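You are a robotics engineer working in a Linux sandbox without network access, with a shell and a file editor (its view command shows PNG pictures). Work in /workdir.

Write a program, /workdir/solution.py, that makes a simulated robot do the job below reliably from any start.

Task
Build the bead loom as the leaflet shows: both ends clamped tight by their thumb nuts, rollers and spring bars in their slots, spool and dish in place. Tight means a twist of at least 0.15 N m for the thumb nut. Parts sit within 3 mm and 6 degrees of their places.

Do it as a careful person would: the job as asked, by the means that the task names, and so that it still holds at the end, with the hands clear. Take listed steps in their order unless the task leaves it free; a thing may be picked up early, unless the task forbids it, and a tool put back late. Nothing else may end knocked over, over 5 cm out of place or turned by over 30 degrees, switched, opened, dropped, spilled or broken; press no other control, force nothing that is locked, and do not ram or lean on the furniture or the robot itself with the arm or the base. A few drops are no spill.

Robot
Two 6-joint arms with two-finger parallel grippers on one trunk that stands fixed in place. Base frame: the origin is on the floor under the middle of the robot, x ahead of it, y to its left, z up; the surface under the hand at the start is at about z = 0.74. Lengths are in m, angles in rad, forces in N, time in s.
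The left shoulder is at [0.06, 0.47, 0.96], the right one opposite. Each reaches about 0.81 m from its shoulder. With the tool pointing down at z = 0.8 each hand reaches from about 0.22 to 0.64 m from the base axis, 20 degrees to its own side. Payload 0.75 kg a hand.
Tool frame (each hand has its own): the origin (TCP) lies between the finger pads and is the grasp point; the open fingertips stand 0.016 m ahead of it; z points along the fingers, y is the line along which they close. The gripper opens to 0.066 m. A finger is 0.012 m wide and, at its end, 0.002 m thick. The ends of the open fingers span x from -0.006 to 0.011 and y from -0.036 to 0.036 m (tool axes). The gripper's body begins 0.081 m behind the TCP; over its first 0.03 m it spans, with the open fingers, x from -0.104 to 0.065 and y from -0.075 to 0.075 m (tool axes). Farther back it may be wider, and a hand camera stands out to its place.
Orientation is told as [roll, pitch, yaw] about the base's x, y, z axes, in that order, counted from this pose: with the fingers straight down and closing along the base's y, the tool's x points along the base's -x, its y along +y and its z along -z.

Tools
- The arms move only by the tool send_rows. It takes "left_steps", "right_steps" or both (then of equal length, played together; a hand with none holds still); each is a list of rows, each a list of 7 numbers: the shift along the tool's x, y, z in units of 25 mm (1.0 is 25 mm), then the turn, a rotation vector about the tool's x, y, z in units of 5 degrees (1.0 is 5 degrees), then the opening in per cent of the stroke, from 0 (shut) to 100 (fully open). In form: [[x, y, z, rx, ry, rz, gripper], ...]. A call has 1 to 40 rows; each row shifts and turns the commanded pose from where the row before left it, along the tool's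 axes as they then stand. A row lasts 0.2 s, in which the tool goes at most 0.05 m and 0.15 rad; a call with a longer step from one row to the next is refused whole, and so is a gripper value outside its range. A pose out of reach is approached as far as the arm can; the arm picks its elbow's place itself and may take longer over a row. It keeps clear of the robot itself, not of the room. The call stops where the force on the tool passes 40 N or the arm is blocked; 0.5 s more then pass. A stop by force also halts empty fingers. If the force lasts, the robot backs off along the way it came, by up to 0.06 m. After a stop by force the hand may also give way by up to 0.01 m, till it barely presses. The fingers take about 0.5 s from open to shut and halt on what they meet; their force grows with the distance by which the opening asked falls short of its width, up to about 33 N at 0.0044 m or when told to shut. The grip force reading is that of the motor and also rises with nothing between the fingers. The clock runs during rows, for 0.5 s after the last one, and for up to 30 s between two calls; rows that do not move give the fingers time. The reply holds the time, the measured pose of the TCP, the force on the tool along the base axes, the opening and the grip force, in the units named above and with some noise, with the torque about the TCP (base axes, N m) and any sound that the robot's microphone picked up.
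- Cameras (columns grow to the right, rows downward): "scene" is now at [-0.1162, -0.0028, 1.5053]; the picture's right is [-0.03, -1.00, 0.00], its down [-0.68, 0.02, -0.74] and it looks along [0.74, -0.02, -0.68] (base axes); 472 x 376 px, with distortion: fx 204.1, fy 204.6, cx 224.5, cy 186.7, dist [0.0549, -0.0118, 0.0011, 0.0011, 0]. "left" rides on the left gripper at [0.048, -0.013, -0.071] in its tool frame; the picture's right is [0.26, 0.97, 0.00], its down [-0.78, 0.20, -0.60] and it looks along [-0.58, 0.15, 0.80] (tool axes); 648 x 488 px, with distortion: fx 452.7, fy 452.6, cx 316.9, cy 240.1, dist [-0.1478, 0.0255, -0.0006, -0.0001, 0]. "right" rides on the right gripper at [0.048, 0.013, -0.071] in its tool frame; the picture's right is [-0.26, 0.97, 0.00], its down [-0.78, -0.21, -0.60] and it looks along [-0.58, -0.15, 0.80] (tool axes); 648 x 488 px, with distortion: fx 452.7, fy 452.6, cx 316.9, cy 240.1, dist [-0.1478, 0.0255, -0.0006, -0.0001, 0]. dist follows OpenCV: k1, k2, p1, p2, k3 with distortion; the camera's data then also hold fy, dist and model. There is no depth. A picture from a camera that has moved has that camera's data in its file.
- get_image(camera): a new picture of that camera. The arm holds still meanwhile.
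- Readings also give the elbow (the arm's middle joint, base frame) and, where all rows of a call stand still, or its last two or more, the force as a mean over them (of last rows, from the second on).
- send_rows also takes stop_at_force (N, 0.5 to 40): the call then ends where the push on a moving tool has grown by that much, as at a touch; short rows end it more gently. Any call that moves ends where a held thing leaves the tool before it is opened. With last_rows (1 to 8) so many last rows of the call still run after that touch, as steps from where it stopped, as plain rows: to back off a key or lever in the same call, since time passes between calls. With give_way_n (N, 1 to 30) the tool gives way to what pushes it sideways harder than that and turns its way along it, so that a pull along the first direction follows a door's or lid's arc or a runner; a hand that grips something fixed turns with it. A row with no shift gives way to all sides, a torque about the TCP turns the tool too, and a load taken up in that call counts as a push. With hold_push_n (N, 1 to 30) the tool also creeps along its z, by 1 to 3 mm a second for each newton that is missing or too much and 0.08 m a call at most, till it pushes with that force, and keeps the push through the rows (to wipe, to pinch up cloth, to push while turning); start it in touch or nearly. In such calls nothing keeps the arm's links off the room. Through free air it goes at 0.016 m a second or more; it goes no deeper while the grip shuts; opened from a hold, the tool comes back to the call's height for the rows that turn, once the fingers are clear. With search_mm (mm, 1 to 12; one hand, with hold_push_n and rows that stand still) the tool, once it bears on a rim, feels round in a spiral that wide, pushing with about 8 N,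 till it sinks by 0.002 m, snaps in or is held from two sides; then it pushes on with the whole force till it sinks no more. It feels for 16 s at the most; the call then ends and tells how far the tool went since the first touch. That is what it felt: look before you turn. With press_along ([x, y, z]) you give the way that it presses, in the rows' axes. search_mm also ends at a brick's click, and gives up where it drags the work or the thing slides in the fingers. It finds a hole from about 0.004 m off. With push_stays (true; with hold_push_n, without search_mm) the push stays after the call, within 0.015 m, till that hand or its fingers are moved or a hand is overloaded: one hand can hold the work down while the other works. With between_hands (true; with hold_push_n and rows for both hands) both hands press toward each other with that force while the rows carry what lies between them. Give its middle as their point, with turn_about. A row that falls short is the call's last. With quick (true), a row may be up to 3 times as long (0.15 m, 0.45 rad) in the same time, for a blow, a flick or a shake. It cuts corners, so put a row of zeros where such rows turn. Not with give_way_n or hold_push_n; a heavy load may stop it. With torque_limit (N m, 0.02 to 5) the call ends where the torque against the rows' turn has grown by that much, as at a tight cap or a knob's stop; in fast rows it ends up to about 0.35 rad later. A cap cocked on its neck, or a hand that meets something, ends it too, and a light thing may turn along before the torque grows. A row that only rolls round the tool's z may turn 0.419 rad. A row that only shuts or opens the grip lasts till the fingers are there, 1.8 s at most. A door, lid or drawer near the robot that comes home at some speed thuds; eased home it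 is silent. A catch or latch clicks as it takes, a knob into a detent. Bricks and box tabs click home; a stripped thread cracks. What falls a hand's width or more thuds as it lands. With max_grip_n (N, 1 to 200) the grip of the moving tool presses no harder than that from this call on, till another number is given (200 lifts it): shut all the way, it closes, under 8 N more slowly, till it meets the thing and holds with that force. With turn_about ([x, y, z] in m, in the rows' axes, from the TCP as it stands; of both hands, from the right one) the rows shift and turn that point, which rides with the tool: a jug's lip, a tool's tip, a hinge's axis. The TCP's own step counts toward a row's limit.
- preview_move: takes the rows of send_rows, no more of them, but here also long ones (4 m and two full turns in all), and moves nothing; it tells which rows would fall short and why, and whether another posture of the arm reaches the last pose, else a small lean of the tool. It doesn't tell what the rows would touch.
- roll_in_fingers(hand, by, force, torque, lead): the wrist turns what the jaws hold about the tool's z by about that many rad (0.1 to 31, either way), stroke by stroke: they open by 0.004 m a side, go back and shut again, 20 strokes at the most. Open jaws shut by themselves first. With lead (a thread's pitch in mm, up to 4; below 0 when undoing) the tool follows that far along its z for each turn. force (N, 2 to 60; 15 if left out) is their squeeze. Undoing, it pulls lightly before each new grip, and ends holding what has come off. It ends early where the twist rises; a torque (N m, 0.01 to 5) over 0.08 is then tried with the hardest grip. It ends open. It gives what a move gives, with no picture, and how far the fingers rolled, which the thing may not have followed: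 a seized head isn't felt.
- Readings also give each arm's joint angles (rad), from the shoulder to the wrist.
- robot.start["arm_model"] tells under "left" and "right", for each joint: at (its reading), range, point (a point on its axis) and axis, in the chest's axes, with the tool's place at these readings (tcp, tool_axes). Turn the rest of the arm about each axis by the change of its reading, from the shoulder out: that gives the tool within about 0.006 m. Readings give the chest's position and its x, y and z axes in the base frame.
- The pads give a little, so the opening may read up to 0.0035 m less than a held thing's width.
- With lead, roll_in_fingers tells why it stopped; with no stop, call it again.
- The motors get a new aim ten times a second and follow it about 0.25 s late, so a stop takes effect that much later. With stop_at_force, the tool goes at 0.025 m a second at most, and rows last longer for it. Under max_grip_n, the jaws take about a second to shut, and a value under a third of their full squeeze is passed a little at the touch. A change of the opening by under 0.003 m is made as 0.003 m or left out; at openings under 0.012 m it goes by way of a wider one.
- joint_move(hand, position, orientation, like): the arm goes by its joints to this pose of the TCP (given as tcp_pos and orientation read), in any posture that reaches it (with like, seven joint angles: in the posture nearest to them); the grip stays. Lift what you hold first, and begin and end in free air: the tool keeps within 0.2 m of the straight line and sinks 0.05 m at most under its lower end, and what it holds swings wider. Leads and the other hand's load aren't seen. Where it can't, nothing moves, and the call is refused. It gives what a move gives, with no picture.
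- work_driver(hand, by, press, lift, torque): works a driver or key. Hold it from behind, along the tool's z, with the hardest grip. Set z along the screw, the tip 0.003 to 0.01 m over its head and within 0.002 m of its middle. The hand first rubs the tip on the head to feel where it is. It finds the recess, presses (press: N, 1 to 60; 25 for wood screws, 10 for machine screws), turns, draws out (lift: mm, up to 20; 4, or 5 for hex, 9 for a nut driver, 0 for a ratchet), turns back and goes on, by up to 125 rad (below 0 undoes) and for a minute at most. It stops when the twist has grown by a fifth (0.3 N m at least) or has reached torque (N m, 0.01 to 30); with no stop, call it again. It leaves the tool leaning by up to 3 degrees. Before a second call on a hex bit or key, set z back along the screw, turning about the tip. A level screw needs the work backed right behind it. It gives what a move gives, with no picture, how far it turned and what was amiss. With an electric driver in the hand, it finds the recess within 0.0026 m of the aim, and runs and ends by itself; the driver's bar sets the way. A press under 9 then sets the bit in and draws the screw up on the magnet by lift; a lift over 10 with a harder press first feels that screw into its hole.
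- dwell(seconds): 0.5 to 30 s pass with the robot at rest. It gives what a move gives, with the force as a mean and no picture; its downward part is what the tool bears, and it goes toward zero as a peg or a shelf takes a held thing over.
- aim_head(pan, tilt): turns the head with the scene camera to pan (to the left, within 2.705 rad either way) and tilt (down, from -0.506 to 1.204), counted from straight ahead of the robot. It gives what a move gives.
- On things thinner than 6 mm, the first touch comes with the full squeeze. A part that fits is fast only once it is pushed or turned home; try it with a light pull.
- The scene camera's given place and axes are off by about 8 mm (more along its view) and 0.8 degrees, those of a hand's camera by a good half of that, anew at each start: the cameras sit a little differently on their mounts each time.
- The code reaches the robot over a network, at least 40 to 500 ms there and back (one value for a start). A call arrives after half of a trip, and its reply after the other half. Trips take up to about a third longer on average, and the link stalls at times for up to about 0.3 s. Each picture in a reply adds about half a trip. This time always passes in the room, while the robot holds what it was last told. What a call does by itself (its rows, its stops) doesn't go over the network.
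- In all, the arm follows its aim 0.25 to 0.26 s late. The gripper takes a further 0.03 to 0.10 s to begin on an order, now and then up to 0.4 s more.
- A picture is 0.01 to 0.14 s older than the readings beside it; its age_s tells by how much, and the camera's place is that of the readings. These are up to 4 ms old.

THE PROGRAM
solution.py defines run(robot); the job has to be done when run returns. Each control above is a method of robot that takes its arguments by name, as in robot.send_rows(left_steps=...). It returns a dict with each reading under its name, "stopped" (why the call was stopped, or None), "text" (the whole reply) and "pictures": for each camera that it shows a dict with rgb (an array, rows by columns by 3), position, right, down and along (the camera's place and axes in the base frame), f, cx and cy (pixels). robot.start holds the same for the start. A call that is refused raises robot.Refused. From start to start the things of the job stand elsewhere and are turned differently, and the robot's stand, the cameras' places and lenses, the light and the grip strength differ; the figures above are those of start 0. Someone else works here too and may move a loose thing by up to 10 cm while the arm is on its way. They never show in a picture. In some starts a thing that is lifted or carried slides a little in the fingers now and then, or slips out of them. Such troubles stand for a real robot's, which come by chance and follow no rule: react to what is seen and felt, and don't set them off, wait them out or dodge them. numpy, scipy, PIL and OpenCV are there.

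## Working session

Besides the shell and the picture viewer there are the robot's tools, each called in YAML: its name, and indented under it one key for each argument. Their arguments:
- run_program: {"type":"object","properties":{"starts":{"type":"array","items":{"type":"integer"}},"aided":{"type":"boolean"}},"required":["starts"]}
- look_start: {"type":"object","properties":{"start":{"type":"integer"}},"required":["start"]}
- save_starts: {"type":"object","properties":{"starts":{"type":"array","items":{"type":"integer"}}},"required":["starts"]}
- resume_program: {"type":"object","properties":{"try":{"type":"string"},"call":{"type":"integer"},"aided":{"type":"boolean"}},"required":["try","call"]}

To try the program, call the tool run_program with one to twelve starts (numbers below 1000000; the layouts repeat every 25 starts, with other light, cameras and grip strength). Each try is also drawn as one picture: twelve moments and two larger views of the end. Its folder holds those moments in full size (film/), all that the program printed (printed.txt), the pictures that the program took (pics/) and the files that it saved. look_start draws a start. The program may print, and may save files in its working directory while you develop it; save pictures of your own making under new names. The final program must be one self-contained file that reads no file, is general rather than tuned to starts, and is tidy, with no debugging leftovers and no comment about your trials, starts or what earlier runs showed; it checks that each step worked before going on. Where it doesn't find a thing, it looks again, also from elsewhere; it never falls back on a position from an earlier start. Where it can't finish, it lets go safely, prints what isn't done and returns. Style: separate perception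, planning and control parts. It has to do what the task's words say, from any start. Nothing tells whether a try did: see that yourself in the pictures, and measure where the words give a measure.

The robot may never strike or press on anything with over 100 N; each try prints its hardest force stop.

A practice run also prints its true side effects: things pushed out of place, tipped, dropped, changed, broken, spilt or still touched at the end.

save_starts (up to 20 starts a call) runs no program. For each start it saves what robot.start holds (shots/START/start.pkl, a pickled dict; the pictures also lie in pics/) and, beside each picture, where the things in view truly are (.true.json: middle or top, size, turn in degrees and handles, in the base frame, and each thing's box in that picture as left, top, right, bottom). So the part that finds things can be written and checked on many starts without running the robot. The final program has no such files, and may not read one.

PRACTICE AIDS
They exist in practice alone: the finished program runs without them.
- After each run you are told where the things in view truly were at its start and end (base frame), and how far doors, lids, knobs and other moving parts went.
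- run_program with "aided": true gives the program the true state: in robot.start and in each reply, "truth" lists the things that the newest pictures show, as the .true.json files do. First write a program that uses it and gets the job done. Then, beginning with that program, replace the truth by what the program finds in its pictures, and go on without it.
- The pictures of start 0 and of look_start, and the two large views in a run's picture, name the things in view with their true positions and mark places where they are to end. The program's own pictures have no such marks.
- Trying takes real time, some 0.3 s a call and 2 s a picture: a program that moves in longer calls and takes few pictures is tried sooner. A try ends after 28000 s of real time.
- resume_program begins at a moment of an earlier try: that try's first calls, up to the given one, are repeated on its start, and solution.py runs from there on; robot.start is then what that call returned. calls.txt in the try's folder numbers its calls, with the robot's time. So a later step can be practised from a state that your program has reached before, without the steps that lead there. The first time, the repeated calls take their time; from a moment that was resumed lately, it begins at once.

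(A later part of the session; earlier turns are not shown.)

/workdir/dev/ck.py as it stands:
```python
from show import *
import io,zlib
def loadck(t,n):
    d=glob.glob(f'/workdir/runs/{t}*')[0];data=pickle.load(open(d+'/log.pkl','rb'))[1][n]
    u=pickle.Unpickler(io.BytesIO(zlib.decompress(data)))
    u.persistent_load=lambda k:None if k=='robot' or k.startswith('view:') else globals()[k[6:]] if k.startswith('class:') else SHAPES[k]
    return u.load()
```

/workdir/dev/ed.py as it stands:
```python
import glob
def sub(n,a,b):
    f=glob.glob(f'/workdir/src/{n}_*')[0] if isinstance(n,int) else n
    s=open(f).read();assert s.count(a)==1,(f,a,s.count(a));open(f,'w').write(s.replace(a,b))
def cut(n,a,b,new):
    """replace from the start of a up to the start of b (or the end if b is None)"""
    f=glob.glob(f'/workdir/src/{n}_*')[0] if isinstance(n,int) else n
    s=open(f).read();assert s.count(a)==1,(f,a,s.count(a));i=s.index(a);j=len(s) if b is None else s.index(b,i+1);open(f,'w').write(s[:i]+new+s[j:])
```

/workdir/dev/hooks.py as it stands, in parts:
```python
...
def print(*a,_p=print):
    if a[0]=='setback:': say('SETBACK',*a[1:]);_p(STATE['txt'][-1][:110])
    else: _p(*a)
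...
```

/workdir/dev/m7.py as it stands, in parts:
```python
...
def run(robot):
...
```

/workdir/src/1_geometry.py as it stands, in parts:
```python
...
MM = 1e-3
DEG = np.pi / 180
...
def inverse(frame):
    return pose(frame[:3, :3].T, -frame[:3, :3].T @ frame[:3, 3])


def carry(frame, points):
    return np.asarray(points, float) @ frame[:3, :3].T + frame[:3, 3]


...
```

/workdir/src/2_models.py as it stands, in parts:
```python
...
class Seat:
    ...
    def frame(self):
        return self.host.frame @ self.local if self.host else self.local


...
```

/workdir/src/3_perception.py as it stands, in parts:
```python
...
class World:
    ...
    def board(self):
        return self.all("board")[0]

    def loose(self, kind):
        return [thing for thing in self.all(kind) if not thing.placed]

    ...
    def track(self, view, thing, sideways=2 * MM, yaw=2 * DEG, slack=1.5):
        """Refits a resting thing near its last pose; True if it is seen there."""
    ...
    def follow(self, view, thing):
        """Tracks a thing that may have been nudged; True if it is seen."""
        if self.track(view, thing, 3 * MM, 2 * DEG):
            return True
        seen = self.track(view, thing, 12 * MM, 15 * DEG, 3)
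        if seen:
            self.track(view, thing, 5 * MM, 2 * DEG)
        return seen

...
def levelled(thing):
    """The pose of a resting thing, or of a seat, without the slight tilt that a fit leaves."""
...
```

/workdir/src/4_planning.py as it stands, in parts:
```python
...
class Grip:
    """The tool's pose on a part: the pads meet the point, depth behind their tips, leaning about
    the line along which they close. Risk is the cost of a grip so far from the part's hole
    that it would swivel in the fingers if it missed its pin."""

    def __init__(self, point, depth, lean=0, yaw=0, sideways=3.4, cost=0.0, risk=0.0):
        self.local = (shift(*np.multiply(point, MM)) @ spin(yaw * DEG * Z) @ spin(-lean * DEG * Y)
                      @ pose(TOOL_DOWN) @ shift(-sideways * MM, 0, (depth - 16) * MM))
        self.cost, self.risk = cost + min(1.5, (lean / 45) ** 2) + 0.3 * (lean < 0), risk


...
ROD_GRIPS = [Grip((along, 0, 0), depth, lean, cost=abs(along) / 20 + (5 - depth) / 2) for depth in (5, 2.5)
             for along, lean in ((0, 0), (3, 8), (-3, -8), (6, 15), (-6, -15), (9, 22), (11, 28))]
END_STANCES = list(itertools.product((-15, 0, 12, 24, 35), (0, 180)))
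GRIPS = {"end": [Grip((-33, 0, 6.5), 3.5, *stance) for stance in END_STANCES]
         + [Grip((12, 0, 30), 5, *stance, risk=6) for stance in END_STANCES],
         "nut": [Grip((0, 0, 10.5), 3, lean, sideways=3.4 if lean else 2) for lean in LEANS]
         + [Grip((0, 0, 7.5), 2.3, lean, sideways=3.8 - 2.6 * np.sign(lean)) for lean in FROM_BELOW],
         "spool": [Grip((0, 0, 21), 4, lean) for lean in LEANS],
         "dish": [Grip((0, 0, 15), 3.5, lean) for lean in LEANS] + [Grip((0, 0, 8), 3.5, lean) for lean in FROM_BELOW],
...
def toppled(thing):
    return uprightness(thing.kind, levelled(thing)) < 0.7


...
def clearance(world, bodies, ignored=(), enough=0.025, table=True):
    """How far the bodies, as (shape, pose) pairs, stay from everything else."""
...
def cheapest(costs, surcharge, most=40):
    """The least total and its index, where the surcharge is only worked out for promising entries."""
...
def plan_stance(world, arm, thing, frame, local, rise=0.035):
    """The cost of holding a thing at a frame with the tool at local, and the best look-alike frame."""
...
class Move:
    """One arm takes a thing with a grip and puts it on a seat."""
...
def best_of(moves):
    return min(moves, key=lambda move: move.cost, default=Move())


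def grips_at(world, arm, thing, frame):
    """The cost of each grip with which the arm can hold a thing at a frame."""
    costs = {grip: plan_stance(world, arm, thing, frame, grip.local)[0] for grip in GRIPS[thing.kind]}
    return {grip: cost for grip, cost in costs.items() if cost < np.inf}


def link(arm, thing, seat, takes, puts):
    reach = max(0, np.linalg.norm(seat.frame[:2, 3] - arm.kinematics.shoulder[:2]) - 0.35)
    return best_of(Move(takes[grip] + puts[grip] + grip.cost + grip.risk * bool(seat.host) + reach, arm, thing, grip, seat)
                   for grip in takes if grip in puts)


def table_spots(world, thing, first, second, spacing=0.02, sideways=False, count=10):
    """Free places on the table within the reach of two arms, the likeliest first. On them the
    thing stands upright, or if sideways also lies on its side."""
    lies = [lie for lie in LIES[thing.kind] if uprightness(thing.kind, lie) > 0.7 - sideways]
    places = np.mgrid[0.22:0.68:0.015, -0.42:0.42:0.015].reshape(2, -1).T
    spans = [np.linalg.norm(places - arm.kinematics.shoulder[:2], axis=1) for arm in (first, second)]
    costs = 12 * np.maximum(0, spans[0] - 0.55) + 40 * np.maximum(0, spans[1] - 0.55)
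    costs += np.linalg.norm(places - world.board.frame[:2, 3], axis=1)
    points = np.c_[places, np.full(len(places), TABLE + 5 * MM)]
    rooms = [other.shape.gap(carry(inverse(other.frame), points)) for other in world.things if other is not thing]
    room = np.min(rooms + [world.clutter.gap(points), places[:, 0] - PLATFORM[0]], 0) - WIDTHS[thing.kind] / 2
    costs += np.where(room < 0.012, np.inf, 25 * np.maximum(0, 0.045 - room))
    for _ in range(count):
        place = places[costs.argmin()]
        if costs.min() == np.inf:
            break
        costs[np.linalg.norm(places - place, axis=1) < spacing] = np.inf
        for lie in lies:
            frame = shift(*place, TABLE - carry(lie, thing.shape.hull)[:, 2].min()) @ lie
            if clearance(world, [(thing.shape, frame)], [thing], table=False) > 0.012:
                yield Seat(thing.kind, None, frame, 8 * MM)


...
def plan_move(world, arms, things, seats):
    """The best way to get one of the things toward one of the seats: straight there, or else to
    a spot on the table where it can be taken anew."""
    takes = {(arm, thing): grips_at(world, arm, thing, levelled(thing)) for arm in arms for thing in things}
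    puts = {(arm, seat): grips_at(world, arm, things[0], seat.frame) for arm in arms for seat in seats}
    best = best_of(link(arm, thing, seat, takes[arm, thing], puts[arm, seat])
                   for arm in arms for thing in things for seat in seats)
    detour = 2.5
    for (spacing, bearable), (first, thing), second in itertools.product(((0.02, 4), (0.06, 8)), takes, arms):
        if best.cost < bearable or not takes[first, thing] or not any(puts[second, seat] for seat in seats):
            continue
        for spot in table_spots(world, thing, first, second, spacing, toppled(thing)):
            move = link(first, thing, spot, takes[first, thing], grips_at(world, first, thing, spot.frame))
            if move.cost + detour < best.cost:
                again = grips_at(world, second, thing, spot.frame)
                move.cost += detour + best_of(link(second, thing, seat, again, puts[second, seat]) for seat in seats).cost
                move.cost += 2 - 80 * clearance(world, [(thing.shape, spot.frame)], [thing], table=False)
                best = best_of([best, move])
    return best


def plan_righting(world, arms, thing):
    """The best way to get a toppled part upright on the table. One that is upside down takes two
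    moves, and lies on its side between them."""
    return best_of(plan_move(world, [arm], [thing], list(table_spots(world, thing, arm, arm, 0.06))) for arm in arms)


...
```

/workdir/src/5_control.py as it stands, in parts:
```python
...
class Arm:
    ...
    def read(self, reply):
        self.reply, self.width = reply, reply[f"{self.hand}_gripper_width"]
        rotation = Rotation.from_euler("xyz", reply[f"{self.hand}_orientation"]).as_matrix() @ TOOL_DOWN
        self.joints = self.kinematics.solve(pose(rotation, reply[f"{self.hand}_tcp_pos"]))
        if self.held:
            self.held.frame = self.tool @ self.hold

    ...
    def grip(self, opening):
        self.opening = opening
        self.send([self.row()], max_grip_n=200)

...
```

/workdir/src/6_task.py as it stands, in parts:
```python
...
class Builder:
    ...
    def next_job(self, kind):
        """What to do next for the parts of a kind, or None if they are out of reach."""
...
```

```bash
cd /workdir/dev; L=../runs/033_start68/log.txt; awk '$1>=335 && $1<=356' $L | cut -c1-170 | head -60; echo; awk '$1>=455 && $1<=490' $L | cut -c1-170 | head -80
```

```text
335 706s   fit 335 loom01  m0.60 e0.62 p0.75 s0.19 [ 3.37 -1.51 -0.72  0.3  -0.08  0.86]
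335 706s   fit 335 nut held m0.72 e0.72 p0.85 s1.00 [ 0.3   0.53 -0.7  -0.42  0.62  0.  ]
336 714s   ratchet (3, 1, 0.0327) twist 0.08 w24.8 26.9 [489.06 111.75 791.79]
337 721s   ratchet (3, 1, 0.0327) twist 0.01 w24.8 27.1 [486.66 111.84 789.09]
338 728s   ratchet (3, 1, 0.0327) twist 0.01 w24.8 27.2 [486.96 110.63 791.29]
339 735s   ratchet (3, 1, 0.0327) twist 0.06 w24.8 26.9 [487.36 111.54 789.29]
340 736s   grip 37.7 -> 37.7 0.1 [487.16 111.94 788.99]
341 736s   fit 341 loom01  m0.59 e0.61 p0.76 s0.18 [ 2.44  0.75 -0.88  0.1  -0.22  1.17]
341 736s   fit 341 nut held m0.71 e0.71 p0.87 s1.00 [ 0.13  0.17 -2.   -0.6   1.03 -0.  ]
342 744s   ratchet (3, 1, 0.0327) twist 0.02 w24.8 27.2 [488.57 111.63 791.9 ]
343 751s   ratchet (3, 1, 0.0327) twist 0.02 w24.8 27.1 [491.28 114.25 792.31]
344 758s   ratchet (3, 1, 0.0327) twist 0.04 w24.8 27.4 [490.46 112.35 792.4 ]
345 766s   ratchet (3, 1, 0.0327) twist 0.01 w24.8 26.8 [488.97 112.34 791.8 ]
346 767s   grip 37.7 -> 37.7 0.1 [488.38 113.87 790.28]
347 767s   fit 347 loom01  m0.63 e0.65 p0.80 s0.19 [ 2.51  0.46 -0.62  0.07 -0.17  0.88]
347 767s   fit 347 nut held m0.70 e0.70 p0.89 s1.00 [ 0.64  0.38 -3.85 -0.28  0.67  0.  ]
348 775s   ratchet (3, 1, 0.0327) twist 0.16 w24.8 27.2 [493.17 114.36 792.71]
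349 782s   ratchet (3, 1, 0.0327) twist 0.18 w24.8 27.5 [493.77 114.98 792.99]
350 789s   ratchet (3, 1, 0.0327) twist 0.02 w0.0 21.1 [489.93 108.53 794.3 ]
350 789s SETBACK the fingers slid off the nut
350 789s RECOVER
352 792s   grip 10.0 -> 9.9 0.0 [490.02 105.61 796.5 ]
353 794s   go l [491.36 105.78 866.21] err [ 1.34  0.18 -3.79  0.2   0.16 -0.08] F [0.7, -1.3, -5.3] w9.9
354 794s joint_move {'hand': 'left'} stopped: None 
354 794s CHECKPOINT
354 794s TIGHTEN nut[489.2 113.8 769.7]
355 796s   go l [479.01  93.66 868.23] err [-0.15 -0.71  2.34  0.04 -0.24 -0.4 ] F [6.6, -6.0, -1.1] w66.0
356 796s   fit 356 loom01  m0.67 e0.67 p0.82 s0.44 [ 8.78  9.86  0.76 -0.25  0.08  0.61]

455 1017s   go l [302.71 -16.26 806.36] err [-0.82  0.27  0.06 -0.07  0.23  0.17] F [0.2, -0.4, 3.8] w14.5
456 1018s   go l [303.35 -16.39 800.96] err [-0.19  0.15  3.6   0.03 -0.1  -0.03] F [-3.9, 6.7, 9.0] w14.5
457 1019s   go l [303.35 -16.49 800.96] err [-0.19  0.05  4.08  0.03 -0.1  -0.03] F [-2.0, 2.6, 10.3] w14.5
457 1019s RELEASE left roller[300.7 -11.2 791. ]
459 1022s   grip 25.0 -> 24.6 0.0 [303.35 -16.59 801.06]
460 1023s   go l [293.54 -15.17 843.17] err [-0.29  0.2  -1.24  0.09  0.    0.  ] F [1.7, -2.7, -5.0] w24.6
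460 1023s CONFIRM left roller[300.9 -11.3 790.5]
461 1025s   go l [247.99   7.18 896.98] err [-0.08 -0.3   1.33 -0.16  0.08 -0.13] F [3.4, -10.9, -1.8] w66.0
462 1025s   fit 462 end  m0.75 e0.75 p0.74 s0.89 [ 0.4  -1.07  0.49 -0.26  0.16  0.09]
462 1025s   fit 462 roller  m0.73 e0.83 p0.53 s0.73 [ 0.78 -0.19 -0.74 -1.1  -0.82 -0.4 ]
462 1025s CHECKPOINT
462 1025s CARRY_OUT left roller[583.1 345.4 756.2]->roller[533.2 158.9 789. ] cost 1.1 lean 8
462 1025s TAKE left roller[583.1 345.4 756.2] 
463 1030s   go l [550.02 352.86 840.43] err [-0.8   1.79 -1.03  0.06 -0.01  0.24] F [-2.3, 0.2, 2.5] w66.0
464 1030s   fit 464 roller  m0.72 e0.72 p0.63 s0.79 [-0.72  0.19  0.34 -0.09 -0.16  0.  ]
465 1031s   go l [579.84 344.42 805.62] err [-2.07 -1.4  -0.11 -0.28  0.19 -0.04] F [-10.4, 2.2, 0.8] w25.3
466 1032s   go l [584.41 344.43 788.26] err [ 0.42 -0.26 -0.64 -0.05  0.05 -0.03] F [-10.7, 2.3, 2.5] w25.3
467 1033s   go l [587.28 344.36 772.41] err [ 1.29  0.77 -0.25  0.   -0.05 -0.05] F [-10.3, 1.6, 3.2] w25.3
468 1034s   go l [588.35 344.22 768.51] err [ 1.75  0.96  0.8   0.06 -0.28 -0.05] F [-7.0, 1.9, 2.6] w25.3
469 1035s   go l [588.03 342.61 768.1 ] err [ 1.43 -0.65  0.39 -0.04 -0.23 -0.06] F [-8.5, 1.8, 3.4] w25.3
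470 1036s   grip 0.0 -> 14.5 27.2 [588.42 342.11 768.29]
470 1036s LIFT left roller[582.4 345.6 756.3]
471 1038s   go l [588.34 342.03 798.2 ] err [-0.09 -0.08 -0.1  -0.01 -0.11 -0.04] F [-0.1, 0.1, -6.2] w14.5
471 1038s BRING left roller[533.2 158.9 789. ]
472 1042s   go l [488.08 127.52 860.66] err [-0.76 -1.88  2.85 -0.2  -0.29 -0.3 ] F [-6.8, 5.0, 1.1] w14.5
473 1042s   fit 473 roller held m0.47 e0.52 p0.55 s0.68 [-0.76 -0.38  0.71  0.   -0.64  0.03]
473 1042s   fit 473 end  m0.48 e0.48 p0.76 s0.60 [-1.26  3.33  0.62 -0.12  0.05  0.56]
473 1042s   fit 473 end  m0.49 e0.49 p0.76 s0.60 [-1.27  3.34  0.64 -0.12  0.05  0.56]
473 1042s   fit 473 loom01  m0.56 e0.56 p0.77 s0.33 [-1.04  3.12  0.05  0.07  0.1   0.35]
473 1042s SETBACK the end isn't where it was
473 1042s RECOVER
474 1047s   go l [488.45 127.9  870.41] err [ 0.38  0.38  0.41  0.05 -0.25 -0.22] F [-0.2, -0.8, -5.2] w14.5
475 1048s joint_move {'hand': 'left'} stopped: None 
475 1048s BRING left roller[400.  210.  748.8]
476 1051s   go l [405.33 206.75 800.52] err [-0.3  -0.45  1.25  0.03 -0.27  0.06] F [1.2, -0.3, 2.8] w14.5
477 1051s   fit 477 roller held m0.49 e0.49 p0.63 s0.68 [-0.21  0.06  0.49  0.   -0.57  0.04]
478 1052s   go l [403.47 207.54 781.04] err [-2.    0.33 -0.62  0.18  0.06 -0.13] F [-7.2, 3.8, 2.2] w14.5
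479 1052s   fit 479 roller held m0.48 e0.48 p0.64 s0.68 [-0.34  0.1   0.73  0.02 -0.84  0.21]
479 1052s INSERT left roller[400.  210.  748.8] 
480 1053s   go l [404.64 207.31 774.84] err [-0.59  0.04 -0.42  0.   -0.02 -0.  ] F [-7.4, 4.7, 2.8] w14.5
481 1054s   go l [405.54 206.59 765.16] err [ 0.3  -0.67 -0.68  0.07  0.15 -0.02] F [-6.1, 5.6, 2.7] w14.5
482 1056s   go l [407.96 206.02 761.77] err [ 2.73 -1.25  3.02 -0.28 -0.44 -0.1 ] F [-1.4, 1.4, 11.0] w14.5
482 1056s RELEASE left roller[402.8 208.7 748.3]
484 1058s   grip 25.0 -> 24.6 0.1 [407.87 205.93 761.86]
485 1059s   go l [404.53 208.35 801.71] err [ 0.63  0.12 -1.35  0.08  0.27  0.15] F [7.7, -5.3, -4.6] w24.6
485 1059s CHECKPOINT
485 1059s SEARCH 
486 1064s   go l [449.33  83.49 990.9 ] err [-1.68 -0.87 -1.58 -0.32  0.35  0.04] F [-8.9, 12.8, -3.1] w66.0
487 1064s   fit 487 loom0  m0.84 e0.87 p0.59 s0.71 [ 1.05 -1.07  0.39 -0.14  0.    0.07]
487 1064s   fit 487 end  m0.77 e0.77 p0.91 s0.97 [0.57 0.01 0.24 0.14 0.12 0.14]
487 1064s CHECKPOINT
487 1064s CARRY_OUT left roller[400.  210.  748.8]->roller[532.4 161.7 789.7] cost 1.5 lean 8
487 1064s TAKE left roller[400.  210.  748.8] 
488 1070s   go l [367.71 218.19 834.13] err [-0.16  1.77  0.05  0.09  0.2  -0.13] F [6.2, -5.5, -3.5] w66.0
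489 1070s   fit 489 roller  m0.71 e0.71 p0.72 s1.00 [ 4.25 -1.92 -0.79  0.17  0.3   0.32]
490 1072s   go l [405.09 207.69 798.04] err [ 1.29 -0.65  0.53  0.14 -0.05 -0.25] F [-6.2, 4.4, 2.0] w25.3
```

```bash
cd /workdir/dev; L=../runs/033_start54/log.txt; awk '$1>=533 && $1<=600' $L | cut -c1-170 | grep -v "  go " | head -60
```

```text
534 1316s   grip 39.0 -> 39.0 0.1 [382.85  96.2  791.56]
535 1318s CONFIRM right spool[383.9  96.2 759.9]
537 1320s   fit 537 loom01  m0.75 e0.75 p0.81 s0.47 [-0.06  0.55 -0.22  0.21 -0.07 -0.02]
537 1320s   fit 537 spool  m0.80 e0.80 p0.91 s1.00 [ 0.17  0.21  0.31  0.23 -0.7  -0.  ]
537 1320s CHECKPOINT
537 1320s CARRY_OUT right dish[ 657.2 -201.8  740. ]->dish[432.4  58.1 752.7] cost 1.8 lean 35
537 1320s TAKE right dish[ 657.2 -201.8  740. ] 
539 1326s   fit 539 dish  m0.72 e0.72 p0.77 s1.00 [-3.86 -1.56  1.7   0.05 -0.17 -0.  ]
545 1334s   grip 0.0 -> 48.8 23.3 [ 648.12 -202.55  766.42]
545 1334s LIFT right dish[ 653.3 -203.3  741.7]
546 1336s BRING right dish[432.4  58.1 752.7]
546 1336s SETBACK no room to put the dish down
546 1336s RECOVER
548 1339s joint_move {'hand': 'right'} stopped: None 
548 1339s BRING right dish[ 475. -135.  740.]
550 1344s   fit 550 dish held m0.52 e0.52 p0.79 s0.99 [-0.19  0.37 -0.18  0.02 -0.68 -0.02]
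552 1345s   fit 552 dish held m0.57 e0.57 p0.77 s0.99 [ 0.28 -0.06  0.92 -0.11  1.14  0.08]
552 1345s INSERT right dish[ 475. -135.  740.] 
556 1350s RELEASE right dish[ 476.2 -132.8  740.2]
558 1353s   grip 61.8 -> 61.9 0.1 [ 473.96 -126.7   766.5 ]
559 1354s CHECKPOINT
559 1354s CARRY_OUT right dish[ 475. -135.  740.]->dish[432.4  58.1 752.7] cost 1.2 lean 20
559 1354s TAKE right dish[ 475. -135.  740.] 
561 1361s   fit 561 dish  m0.90 e0.90 p0.82 s1.00 [ 2.68  4.61  1.43 -0.1   0.   -0.01]
567 1369s   grip 0.0 -> 48.6 22.7 [ 478.13 -130.44  768.75]
567 1369s LIFT right dish[ 477.7 -130.4  741.4]
568 1370s BRING right dish[432.4  58.1 752.7]
570 1376s   fit 570 dish held m0.64 e0.64 p0.78 s0.99 [ 1.04  0.36  0.23  0.02 -0.62 -0.01]
570 1376s   fit 570 loom01  m0.69 e0.71 p0.89 s0.19 [-0.57 -0.56  0.77  0.05  0.04 -0.07]
573 1380s   fit 573 dish held m0.66 e0.66 p0.77 s0.98 [ 0.08  0.   -0.13  0.07  0.09 -0.02]
573 1380s INSERT right dish[431.8  57.5 753.7] 
576 1383s RELEASE right dish[431.7  57.  754.3]
578 1386s   grip 61.8 -> 61.7 0.1 [432.86  58.38 782.07]
579 1387s CONFIRM right dish[431.8  57.5 753.7]
581 1389s   fit 581 loom01  m0.77 e0.77 p0.89 s0.39 [ 0.35  0.88  0.26  0.34 -0.31 -0.05]
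581 1389s   fit 581 dish  m0.88 e0.88 p0.84 s0.81 [-0.2  -0.46  1.41 -0.67  0.38 -0.  ]
581 1389s INSPECT
584 1396s   fit 584 loom01  m0.74 e0.74 p0.67 s0.46 [-0.04 -0.23  0.51 -0.2   0.06 -0.1 ]
584 1396s   fit 584 spool  m0.77 e0.77 p0.75 s0.89 [ 0.6  -1.03 -2.55 -0.37 -0.67 -0.  ]
584 1396s   fit 584 dish  m0.98 e0.99 p0.71 s0.49 [-0.09  0.5   1.11 -0.24 -0.06  0.  ]
584 1396s   fit 584 roller  m0.47 e0.69 p0.37 s0.63 [-0.13 -0.1   0.05 -1.18 -1.77 -0.99]
584 1396s   fit 584 bar  m0.53 e0.53 p0.66 s0.79 [ 0.69  0.51 -0.89  0.21  0.25 -1.98]
586 1399s   fit 586 loom01  m0.71 e0.71 p0.72 s0.48 [-0.32  0.57  0.3   0.27 -0.5   0.3 ]
586 1399s   fit 586 spool  m0.81 e0.81 p0.79 s0.95 [ 2.94  0.55 -1.26  0.14 -3.87 -0.02]
586 1399s CONFIRM left spool[383.2  97.3 760.2]
588 1401s   fit 588 loom01  m0.64 e0.64 p0.62 s0.33 [ 0.28 -0.5   0.68 -0.08 -0.31 -0.18]
588 1401s   fit 588 spool  m0.69 e0.69 p0.78 s0.89 [ 2.1  -1.54 -2.03 -2.06 -2.59 -0.  ]
590 1404s   fit 590 loom01  m0.66 e0.66 p0.79 s0.66 [-0.16  0.55  0.48  0.22 -0.44  0.02]
590 1404s   fit 590 spool  m0.78 e0.78 p0.82 s1.00 [ 1.53  0.51 -1.87 -0.05 -0.3  -0.01]
590 1404s   fit 586 dish  m0.95 e0.95 p0.75 s0.78 [-0.85  0.52  1.72 -0.02  0.27  0.  ]
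590 1404s   fit 586 bar  m0.66 e0.66 p0.70 s0.81 [ 0.46 -0.58 -2.2  -0.69 -0.86  0.54]
590 1404s   fit 586 roller  m0.63 e0.71 p0.53 s0.51 [ 0.22 -0.67 -0.18  0.56  1.17 -0.88]
592 1409s finished
```

```bash
cd /workdir/dev; cat multi.py | head -40; python multi.py 033_start68:473,65 033_start61:155,153
```

```text
"""multi.py TRY:no TRY:no ...: overlays from several runs"""
from show import *
ims=[];lab=[];sc=1
for a in sys.argv[1:]:
    if a[0]=='x': sc=float(a[1:]);continue
    t,ns=a.split(':');d,L=loadrun(t)
    for no in map(int,ns.split(',')):
        E=[e for e in L if e['tag']=='fit' and e['no']==no];v=getview(d,no,E[0] if E else None);im=np.uint8(np.clip(cv2.resize(v.image,None,fx=sc,fy=sc,interpolation=cv2.INTER_CUBIC),0,255))
        for e in sorted(E,key=lambda e:e['merit']):
            if e['merit']>.45 or e['merit']==max(x['merit'] for x in E if x['kind']==e['kind']):
                v.camera=e['camera'];drawfit(v,SHAPES[e['kind']],e['frame'],im,sc,(0,255,0) if e['merit']>GOOD[e['kind']] else (255,0,0),fitter_of(v,e))
        ims.append(im);lab.append(f'{t}:{no}')
n=len(ims);cols=1 if n==1 else 2 if n<=4 else 3 if n<=9 else 4
montage(ims,cols,labels=lab,scale=min(1,2100/(cols*ims[0].shape[1])))Traceback (most recent call last):
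  File "/workdir/dev/multi.py", line 8, in <module>
    E=[e for e in L if e['tag']=='fit' and e['no']==no];v=getview(d,no,E[0] if E else None);im=np.uint8(np.clip(cv2.resize(v.image,None,fx=sc,fy=sc,interpolation=cv2.INTER_CUBIC),0,255))
                                                          ~~~~~~~^^^^^^^^^^^^^^^^^^^^^^^^^^
  File "/workdir/dev/show.py", line 5, in getview
    f=fs[calls.index(no)-len(calls)];p=json.load(open(f[:-4]+'.json'));p['rgb']=cv2.imread(f)[...,::-1].copy();v=View(p)
         ~~~~~~~~~~~^^^^
ValueError: 153 is not in list
```

View /tmp/m.png

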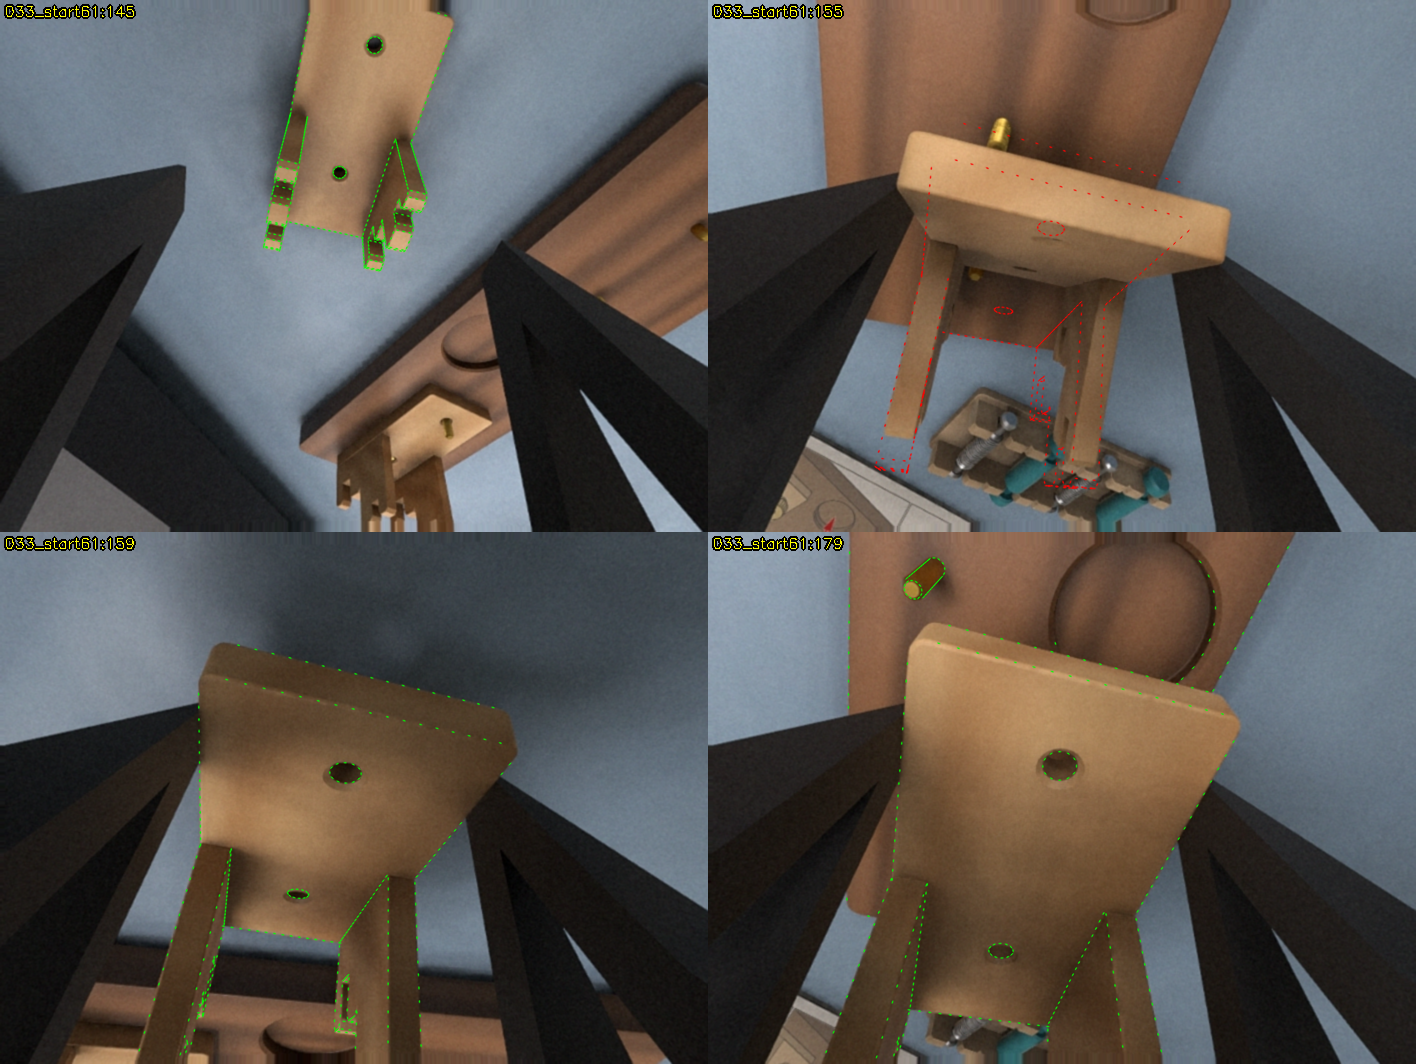

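```bash
cd /workdir/dev; python multi.py 033_start68:473,65,347,356; awk '$1>=143 && $1<=160' ../runs/033_start61/log.txt | cut -c1-170
```

```text
143 243s   go r [ 318.7  -378.28 1004.36] err [-1.3   1.72  4.36  0.34 -0.02  0.14] F [6.4, 3.1, 1.6] w66.0
144 247s   go l [356.03 233.37 891.1 ] err [ 2.05 -1.52  1.19 -0.18  0.11  0.27] F [-3.7, 3.8, 0.4] w66.0
145 247s   fit 145 end  m0.85 e0.85 p0.79 s0.91 [ 1.72  4.01 -0.1  -0.13 -0.12  0.37]
146 249s   go l [370.19 231.84 845.64] err [-0.28 -1.77  1.94 -0.11 -0.15 -0.39] F [0.3, 0.3, 3.1] w66.0
147 250s   go l [369.04 233.27 826.15] err [-1.43 -0.34 -0.55 -0.05 -0.2  -0.29] F [1.6, -1.0, 2.9] w66.0
148 252s   go l [368.73 234.36 762.16] err [-1.75  0.75 -1.73  0.1   0.28 -0.01] F [-1.1, 0.3, 2.9] w66.0
149 253s   go l [369.4  235.54 756.77] err [-1.08  1.93 -2.13  0.11  0.27  0.24] F [-2.5, 1.8, 5.4] w65.7
150 254s   go l [370.17 235.33 757.27] err [-0.3   1.72 -1.62  0.15  0.12  0.12] F [-3.9, 2.6, 0.9] w66.0
151 254s   go l [372.16 233.52 758.19] err [ 1.69 -0.09 -0.7   0.05 -0.02  0.23] F [-3.9, 3.4, 1.9] w66.0
152 256s   grip 0.0 -> 57.2 27.2 [372.63 233.21 758.29]
152 256s LIFT left end[353.5 209.4 739.9]
153 258s   go l [372.36 233.62 784.88] err [-0.27  0.41 -3.41  0.31  0.43  0.18] F [0.5, -0.9, -6.9] w57.2
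153 258s BRING left end[485.2  90.3 760.3]
154 267s   go l [440.32  80.01 848.9 ] err [-19.56 -18.3    8.04  -0.9    0.38  -1.55] F [-14.7, 5.0, 10.9] w57.2
155 267s   fit 155 end held m0.20 e0.26 p0.44 s0.59 [0.5  0.46 0.16 0.   8.68 0.34]
155 267s   fit 155 end held m0.20 e0.25 p0.48 s0.48 [-16.24   1.52   4.74  -3.85 -22.37  -0.65]
155 267s   fit 155 end held m0.30 e0.30 p0.64 s1.00 [-6.86 -0.77 18.    2.71 24.72  2.47]
155 267s   fit 155 end held m0.31 e0.31 p0.67 s1.00 [-3.92 -0.77 10.44  2.31 26.18  2.63]
155 267s   fit 155 end held m0.30 e0.30 p0.71 s1.00 [-6.   -1.62  5.29  2.59 22.19  2.18]
155 267s SETBACK the end isn't seen between the fingers
155 267s RECOVER
156 273s   go l [454.84  99.21 867.54] err [14.52 19.21 -2.46  0.89 -0.14  2.08] F [2.2, -1.5, -4.6] w57.2
157 274s joint_move {'hand': 'left'} stopped: None 
157 274s BRING left end[295. 150. 740.]
158 278s   go l [280.61 176.03 794.25] err [ 0.87 -0.4  -2.13  0.18 -0.04  0.03] F [4.5, -6.1, -4.4] w57.1
159 278s   fit 159 end held m0.38 e0.38 p0.75 s0.57 [-5.51  0.59  4.97  1.46  1.95 -0.19]
159 278s   fit 159 end held m0.77 e0.77 p0.88 s0.75 [-1.21  0.67 12.99  0.45 16.12 -0.55]
160 281s   go l [275.48 183.5  781.19] err [ 0.54 -0.18 -0.14  0.04  0.14 -0.35] F [3.0, -5.4, -6.2] w57.1
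```

View /tmp/m.png

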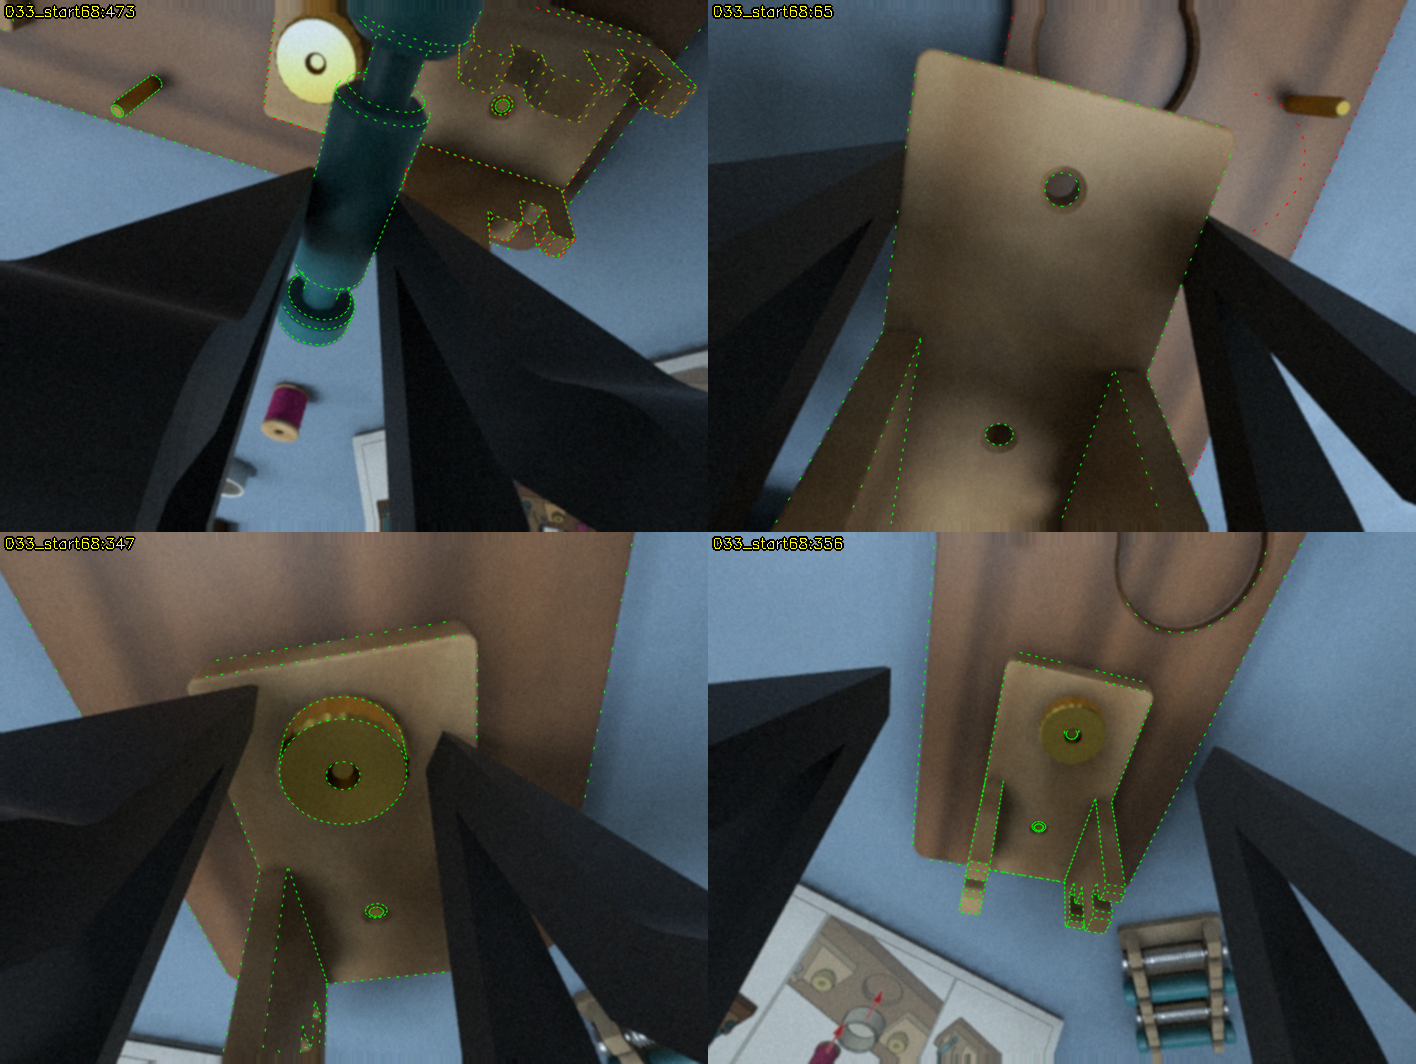

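```bash
cd /workdir/dev; cat > /tmp/e.py <<'EOF'
from ed import *
sub(3,'''        if self.track(view, thing, 3 * MM, 2 * DEG):
            return True
        seen =''','''        if self.track(view, thing, 3 * MM, 2 * DEG):
            return True
        if thing.kind == "end" and thing.placed:
            return self.follow(view, self.board)
        seen =''')
EOF
PYTHONPATH=. python /tmp/e.py; cat drops.py; cat > an26.py <<'EOF'
from ck import *
b=loadck('033_start61',569);w=b.world
th=[t for t in w.loose('bar') if not t.seat][0]
print(th.frame, carry(inverse(w.board.frame),th.frame[:3,3])*1e3, (inverse(w.board.frame)@th.frame)[:3,0])
for arm in b.arms:
  for depth in (5,2.5,1):
    for along in (-32.5,-16,-8,0,8,16,32.5):
        r=[]
        for lean in (-45,-30,-15,0,15,30,45):
            g=Grip((along,0,0),depth,lean)
            r.append(plan_stance(w,arm,th,levelled(th),g.local)[0])
        if min(r)<np.inf: print(arm.hand,depth,along,np.round(r,1))
EOF
time python an26.py; grep -n "LOCATE\|fit 56[0-8]" ../runs/033_start61/log.txt | tail -5; grep get_image ../runs/033_start61/calls.txt | tail -8
```

```text
from ck import *
def drops(run='031'):
    for d in sorted(glob.glob(f'/workdir/runs/{run}_*')):
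        t=d.split('/')[-1];L=pickle.load(open(d+'/log.pkl','rb'))[0]
        for e in L:
            if e['tag']=='drop' and e['truth'] and len(e['views'])==5: yield t,d,e
if __name__=='__main__':
    ims=[];lab=[]
    for t,d,e in drops():
        c=e['truth']['centre']
        if e['kind'] in RODS and c[2]>.752 or e['truth']['tilt'] not in(0,90,180):
            v=getview(d,e['views'][2]['no'],e['views'][2]);u=v.pixels(np.array(c)).astype(int)
            im=np.pad(np.uint8(np.clip(v.image,0,255)),((200,200),(200,200),(0,0)))[u[1]+40:u[1]+360,u[0]+20:u[0]+380];ims.append(im);lab.append(f"{t[9:]} {e['kind']} {e['n']}")
    montage(ims,5,labels=lab)
[[-0.42 -0.9  -0.13  0.31]
 [ 0.91 -0.41 -0.05  0.03]
 [-0.   -0.14  0.99  0.78]
 [ 0.    0.    0.    1.  ]] [ 89.24 -28.56  35.71] [-0.1 -1.  -0. ]
left 5 -32.5 [inf inf 1.5 0.2 0.  0.7 1.9]
left 5 -16 [inf inf 2.2 1.6 0.9 0.6 1.5]
left 5 -8 [inf inf inf inf inf 1.5 2.2]
left 5 8 [2.4 1.6 inf inf inf inf inf]
left 5 16 [1.6 0.6 0.6 1.6 2.6 inf inf]
left 5 32.5 [1.8 0.8 0.6 1.2 1.8 inf inf]
left 2.5 -32.5 [inf inf 1.4 0.2 0.  0.5 1.6]
left 2.5 -16 [inf inf 2.  1.4 0.7 0.5 1.4]
left 2.5 -8 [inf inf inf inf 1.7 1.  2. ]
left 2.5 8 [2.  1.2 1.4 inf inf inf inf]
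left 2.5 16 [1.4 0.6 0.6 1.5 2.4 inf inf]
left 2.5 32.5 [1.6 0.5 0.5 1.1 1.5 inf inf]
left 1 -32.5 [inf inf 1.3 0.1 0.  0.4 1.4]
left 1 -16 [inf inf 1.9 1.4 0.7 0.4 1.3]
left 1 -8 [inf inf inf 2.2 1.6 0.9 1.7]
left 1 8 [1.8 1.1 1.2 2.5 inf inf inf]
left 1 16 [1.3 0.5 0.6 1.5 2.3 inf inf]
left 1 32.5 [1.5 0.5 0.5 1.  1.5 inf inf]
right 5 -32.5 [inf inf inf 0.5 1.4 inf inf]
right 5 -16 [inf inf inf inf 1.5 inf inf]
right 5 16 [inf inf 0.4 inf inf inf inf]
right 5 32.5 [inf inf inf 0.1 1.3 inf inf]
right 2.5 -32.5 [inf inf inf 0.4 1.6 inf inf]
right 2.5 -16 [inf inf inf inf 1.3 inf inf]
right 2.5 -8 [inf inf inf inf 2.7 inf inf]
right 2.5 8 [inf inf 1.5 inf inf inf inf]
right 2.5 16 [inf inf 0.5 1.7 inf inf inf]
right 2.5 32.5 [inf inf inf 0.1 1.2 inf inf]
right 1 -32.5 [inf inf inf 0.4 1.7 inf inf]
right 1 -16 [inf inf inf inf 1.2 inf inf]
right 1 -8 [inf inf inf inf 2.6 inf inf]
right 1 8 [inf inf 1.4 inf inf inf inf]
right 1 16 [inf inf 0.5 1.6 inf inf inf]
right 1 32.5 [inf inf inf 0.1 1.1 inf inf]
501 1080.3 s get_image
503 1083.7 s get_image
505 1101.2 s get_image
513 1115.4 s get_image
516 1117.6 s get_image
539 1149.5 s get_image
542 1152.1 s get_image
569 1190.0 s get_image
real	0m8.122s
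user	0m8.221s
sys	0m0.071s
```

```bash
cd /workdir/dev; cat > /tmp/e.py <<'EOF'
from ed import *
sub(4,'''(9, 22), (11, 28))]
''','''(9, 22), (11, 28))]
ROD_GRIPS += [Grip((along, 0, 0), 3.5, lean, cost=abs(along) / 12, risk=6)
              for along in (-33, -16, 16, 33) for lean in (-30, -15, 0, 15, 30)]
''')
sub(4,'''Risk is the cost of a grip so far from the part's hole
    that it would swivel in the fingers if it missed its pin."""''','''Risk is the cost of a grip with which the part would swivel
    in the fingers if it missed its seat."""''')
sub(4,'''def grips_at(world, arm, thing, frame):
    """The cost of each grip with which the arm can hold a thing at a frame."""
    costs = {grip: plan_stance(world, arm, thing, frame, grip.local)[0] for grip in GRIPS[thing.kind]}''','''def grips_at(world, arm, thing, frame, grips=None):
    """The cost of each grip with which the arm can hold a thing at a frame."""
    costs = {grip: plan_stance(world, arm, thing, frame, grip.local)[0] for grip in grips or GRIPS[thing.kind]}''')
sub(4,'''            move = link(first, thing, spot, takes[first, thing], grips_at(world, first, thing, spot.frame))
''','''            move = link(first, thing, spot, takes[first, thing], grips_at(world, first, thing, spot.frame, takes[first, thing]))
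''')
EOF
PYTHONPATH=. python /tmp/e.py; cat > an26.py <<'EOF'
from ck import *
b=loadck('033_start61',569);w=b.world
t=time.time();j=b.next_job('bar');m=j.args[0];print(time.time()-t,m.arm.hand,m.cost,m.thing.frame[:3,3],m.seat.frame[:3,3],m.grip.local[:3,3])
EOF
python an26.py; timeout 560 python an20.py bar,roller
```

```text
295.875284910202 left 8.306074926614244 [0.31 0.03 0.78] [0.28 0.24 0.75] [0.02 0.   0.01]
0 bar 203 90 ['- other - Y other'] [-9.6  7.6 -0.8] tilt 90 left cost 2.6 lean 0 -> seat up1 9+7+1s
0 roller 230 90 ['Y'] [-10.3   7.9   0.4] tilt 90 left cost 1.3 lean 8 -> seat up1 2+7+2s
0 bar 257 90 ['- other Y other other'] [-11.2   9.3   2.6] tilt 90 left cost 0.5 lean 0 -> seat up1 9+8+1s
1 roller 148 92 ['Y'] [ 2.  -2.2  0.8] tilt 91 left cost 0.9 lean 8 -> seat up1 3+11+2s
1 roller 175 90 ['Y other other'] [ 2.3 -2.   0.2] tilt 90 left cost 1.1 lean 8 -> seat up1 8+9+2s
3 roller 149 92 ['', '', 'NOHINT'] [-3.7  1.5  0.8] tilt 91 left cost 1.1 lean 8 -> seat up1 0+12+2s
5 bar 179 90 ['- Y -'] [ 4.2 -2.9  0.4] tilt 90 no move 5+8+1s
5 roller 205 92 ['Y'] [ 5.  -2.2  0.2] tilt 91 left cost 0.7 lean 8 -> seat up1 2+9+1s
5 bar 231 89 ['- Y other -'] [ 5.8 -1.8  0.2] tilt 89 left cost 0.4 lean 0 -> seat up1 7+9+1s
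6 roller 235 90 ['Y -'] [-1.4 -1.4 -4. ] tilt 90 left cost 1.3 lean 8 -> seat up1 5+8+2s
Still running in the background as job /tmp/bash_jobs.1000/9ce649fe2b06 (pid 8922).
```

```bash
cd /workdir/dev; kill -- -$(cat /tmp/bash_jobs.1000/9ce649fe2b06/pid); cat > /tmp/e.py <<'EOF'
from ed import *
cut(4,'def grips_at(','def table_spots(','''def grips_at(world, arm, thing, frame):
    """The cost of each grip with which the arm can hold a thing at a frame."""
    costs = {grip: plan_stance(world, arm, thing, frame, grip.local)[0] for grip in GRIPS[thing.kind]}
    return {grip: cost for grip, cost in costs.items() if cost < np.inf}


def link(world, arm, thing, seat, known, frame):
    """The best move onto a seat, given the grips' costs at one of its ends and the frame at the other."""
    grips = list(known)
    costs = [known[grip] + grip.cost + grip.risk * bool(seat.host) for grip in grips]
    cost, index = cheapest(costs, lambda index: plan_stance(world, arm, thing, frame, grips[index].local)[0])
    reach = max(0, np.linalg.norm(seat.frame[:2, 3] - arm.kinematics.shoulder[:2]) - 0.35)
    return Move() if index is None else Move(cost + reach, arm, thing, grips[index], seat)


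''')
cut(4,'    best = best_of(link(arm, thing, seat, takes','def plan_righting(','''    best = best_of(link(world, arm, thing, seat, takes[arm, thing], seat.frame) for arm, thing in takes for seat in seats)
    detour = 2.5
    for (spacing, bearable), (first, thing), second in itertools.product(((0.02, 4), (0.06, 8)), takes, arms):
        if best.cost < bearable or not takes[first, thing] or not any(puts[second, seat] for seat in seats):
            continue
        for spot in table_spots(world, thing, first, second, spacing, toppled(thing)):
            move = link(world, first, thing, spot, takes[first, thing], spot.frame)
            move.cost += detour + 2 - 80 * clearance(world, [(thing.shape, spot.frame)], [thing], table=False)
            if move.cost < best.cost:
                move.cost += min(link(world, second, thing, seat, puts[second, seat], spot.frame).cost for seat in seats)
                best = best_of([best, move])
    return best


''')
EOF
PYTHONPATH=. python /tmp/e.py; python - <<'EOF'
import cProfile,pstats
exec(open('an26.py').read().split('t=time')[0])
cProfile.run("j=b.next_job('bar')",'/tmp/p');pstats.Stats('/tmp/p').sort_stats('cumtime').print_stats(12)
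m=j.args[0];print(m.arm.hand,m.cost,m.thing.frame[:3,3],m.seat.frame[:3,3],m.grip.local[:3,3])
EOF
```

```text
Fri Dec 25 18:13:09 2026    /tmp/p

         55595882 function calls (55373307 primitive calls) in 131.280 seconds

   Ordered by: cumulative time
   List reduced from 230 to 12 due to restriction <12>

   ncalls  tottime  percall  cumtime  percall filename:lineno(function)
        1    0.000    0.000  131.280  131.280 {built-in method builtins.exec}
        1    0.000    0.000  131.280  131.280 <string>:1(<module>)
        1    0.000    0.000  131.280  131.280 /workdir/src/6_task.py:362(next_job)
        1    0.008    0.008  131.278  131.278 /workdir/src/4_planning.py:189(plan_move)
     5170    0.151    0.000  130.117    0.025 /workdir/src/4_planning.py:114(plan_stance)
 5827/793    0.191    0.000  130.081    0.164 /workdir/src/4_planning.py:104(cheapest)
      657    0.014    0.000  127.009    0.193 /workdir/src/4_planning.py:149(link)
     5034    0.022    0.000  126.951    0.025 /workdir/src/4_planning.py:153(<lambda>)
    50487    0.242    0.000  126.245    0.003 /workdir/src/4_planning.py:122(surcharge)
  1170936    5.015    0.000  120.988    0.000 /workdir/src/4_planning.py:79(separation)
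    51372    1.181    0.000  115.800    0.002 /workdir/src/4_planning.py:88(clearance)
   692029    9.235    0.000   90.224    0.000 /workdir/src/2_models.py:122(gap)


left 8.306074926614244 [0.31 0.03 0.78] [0.28 0.24 0.75] [0.02 0.   0.01]
```

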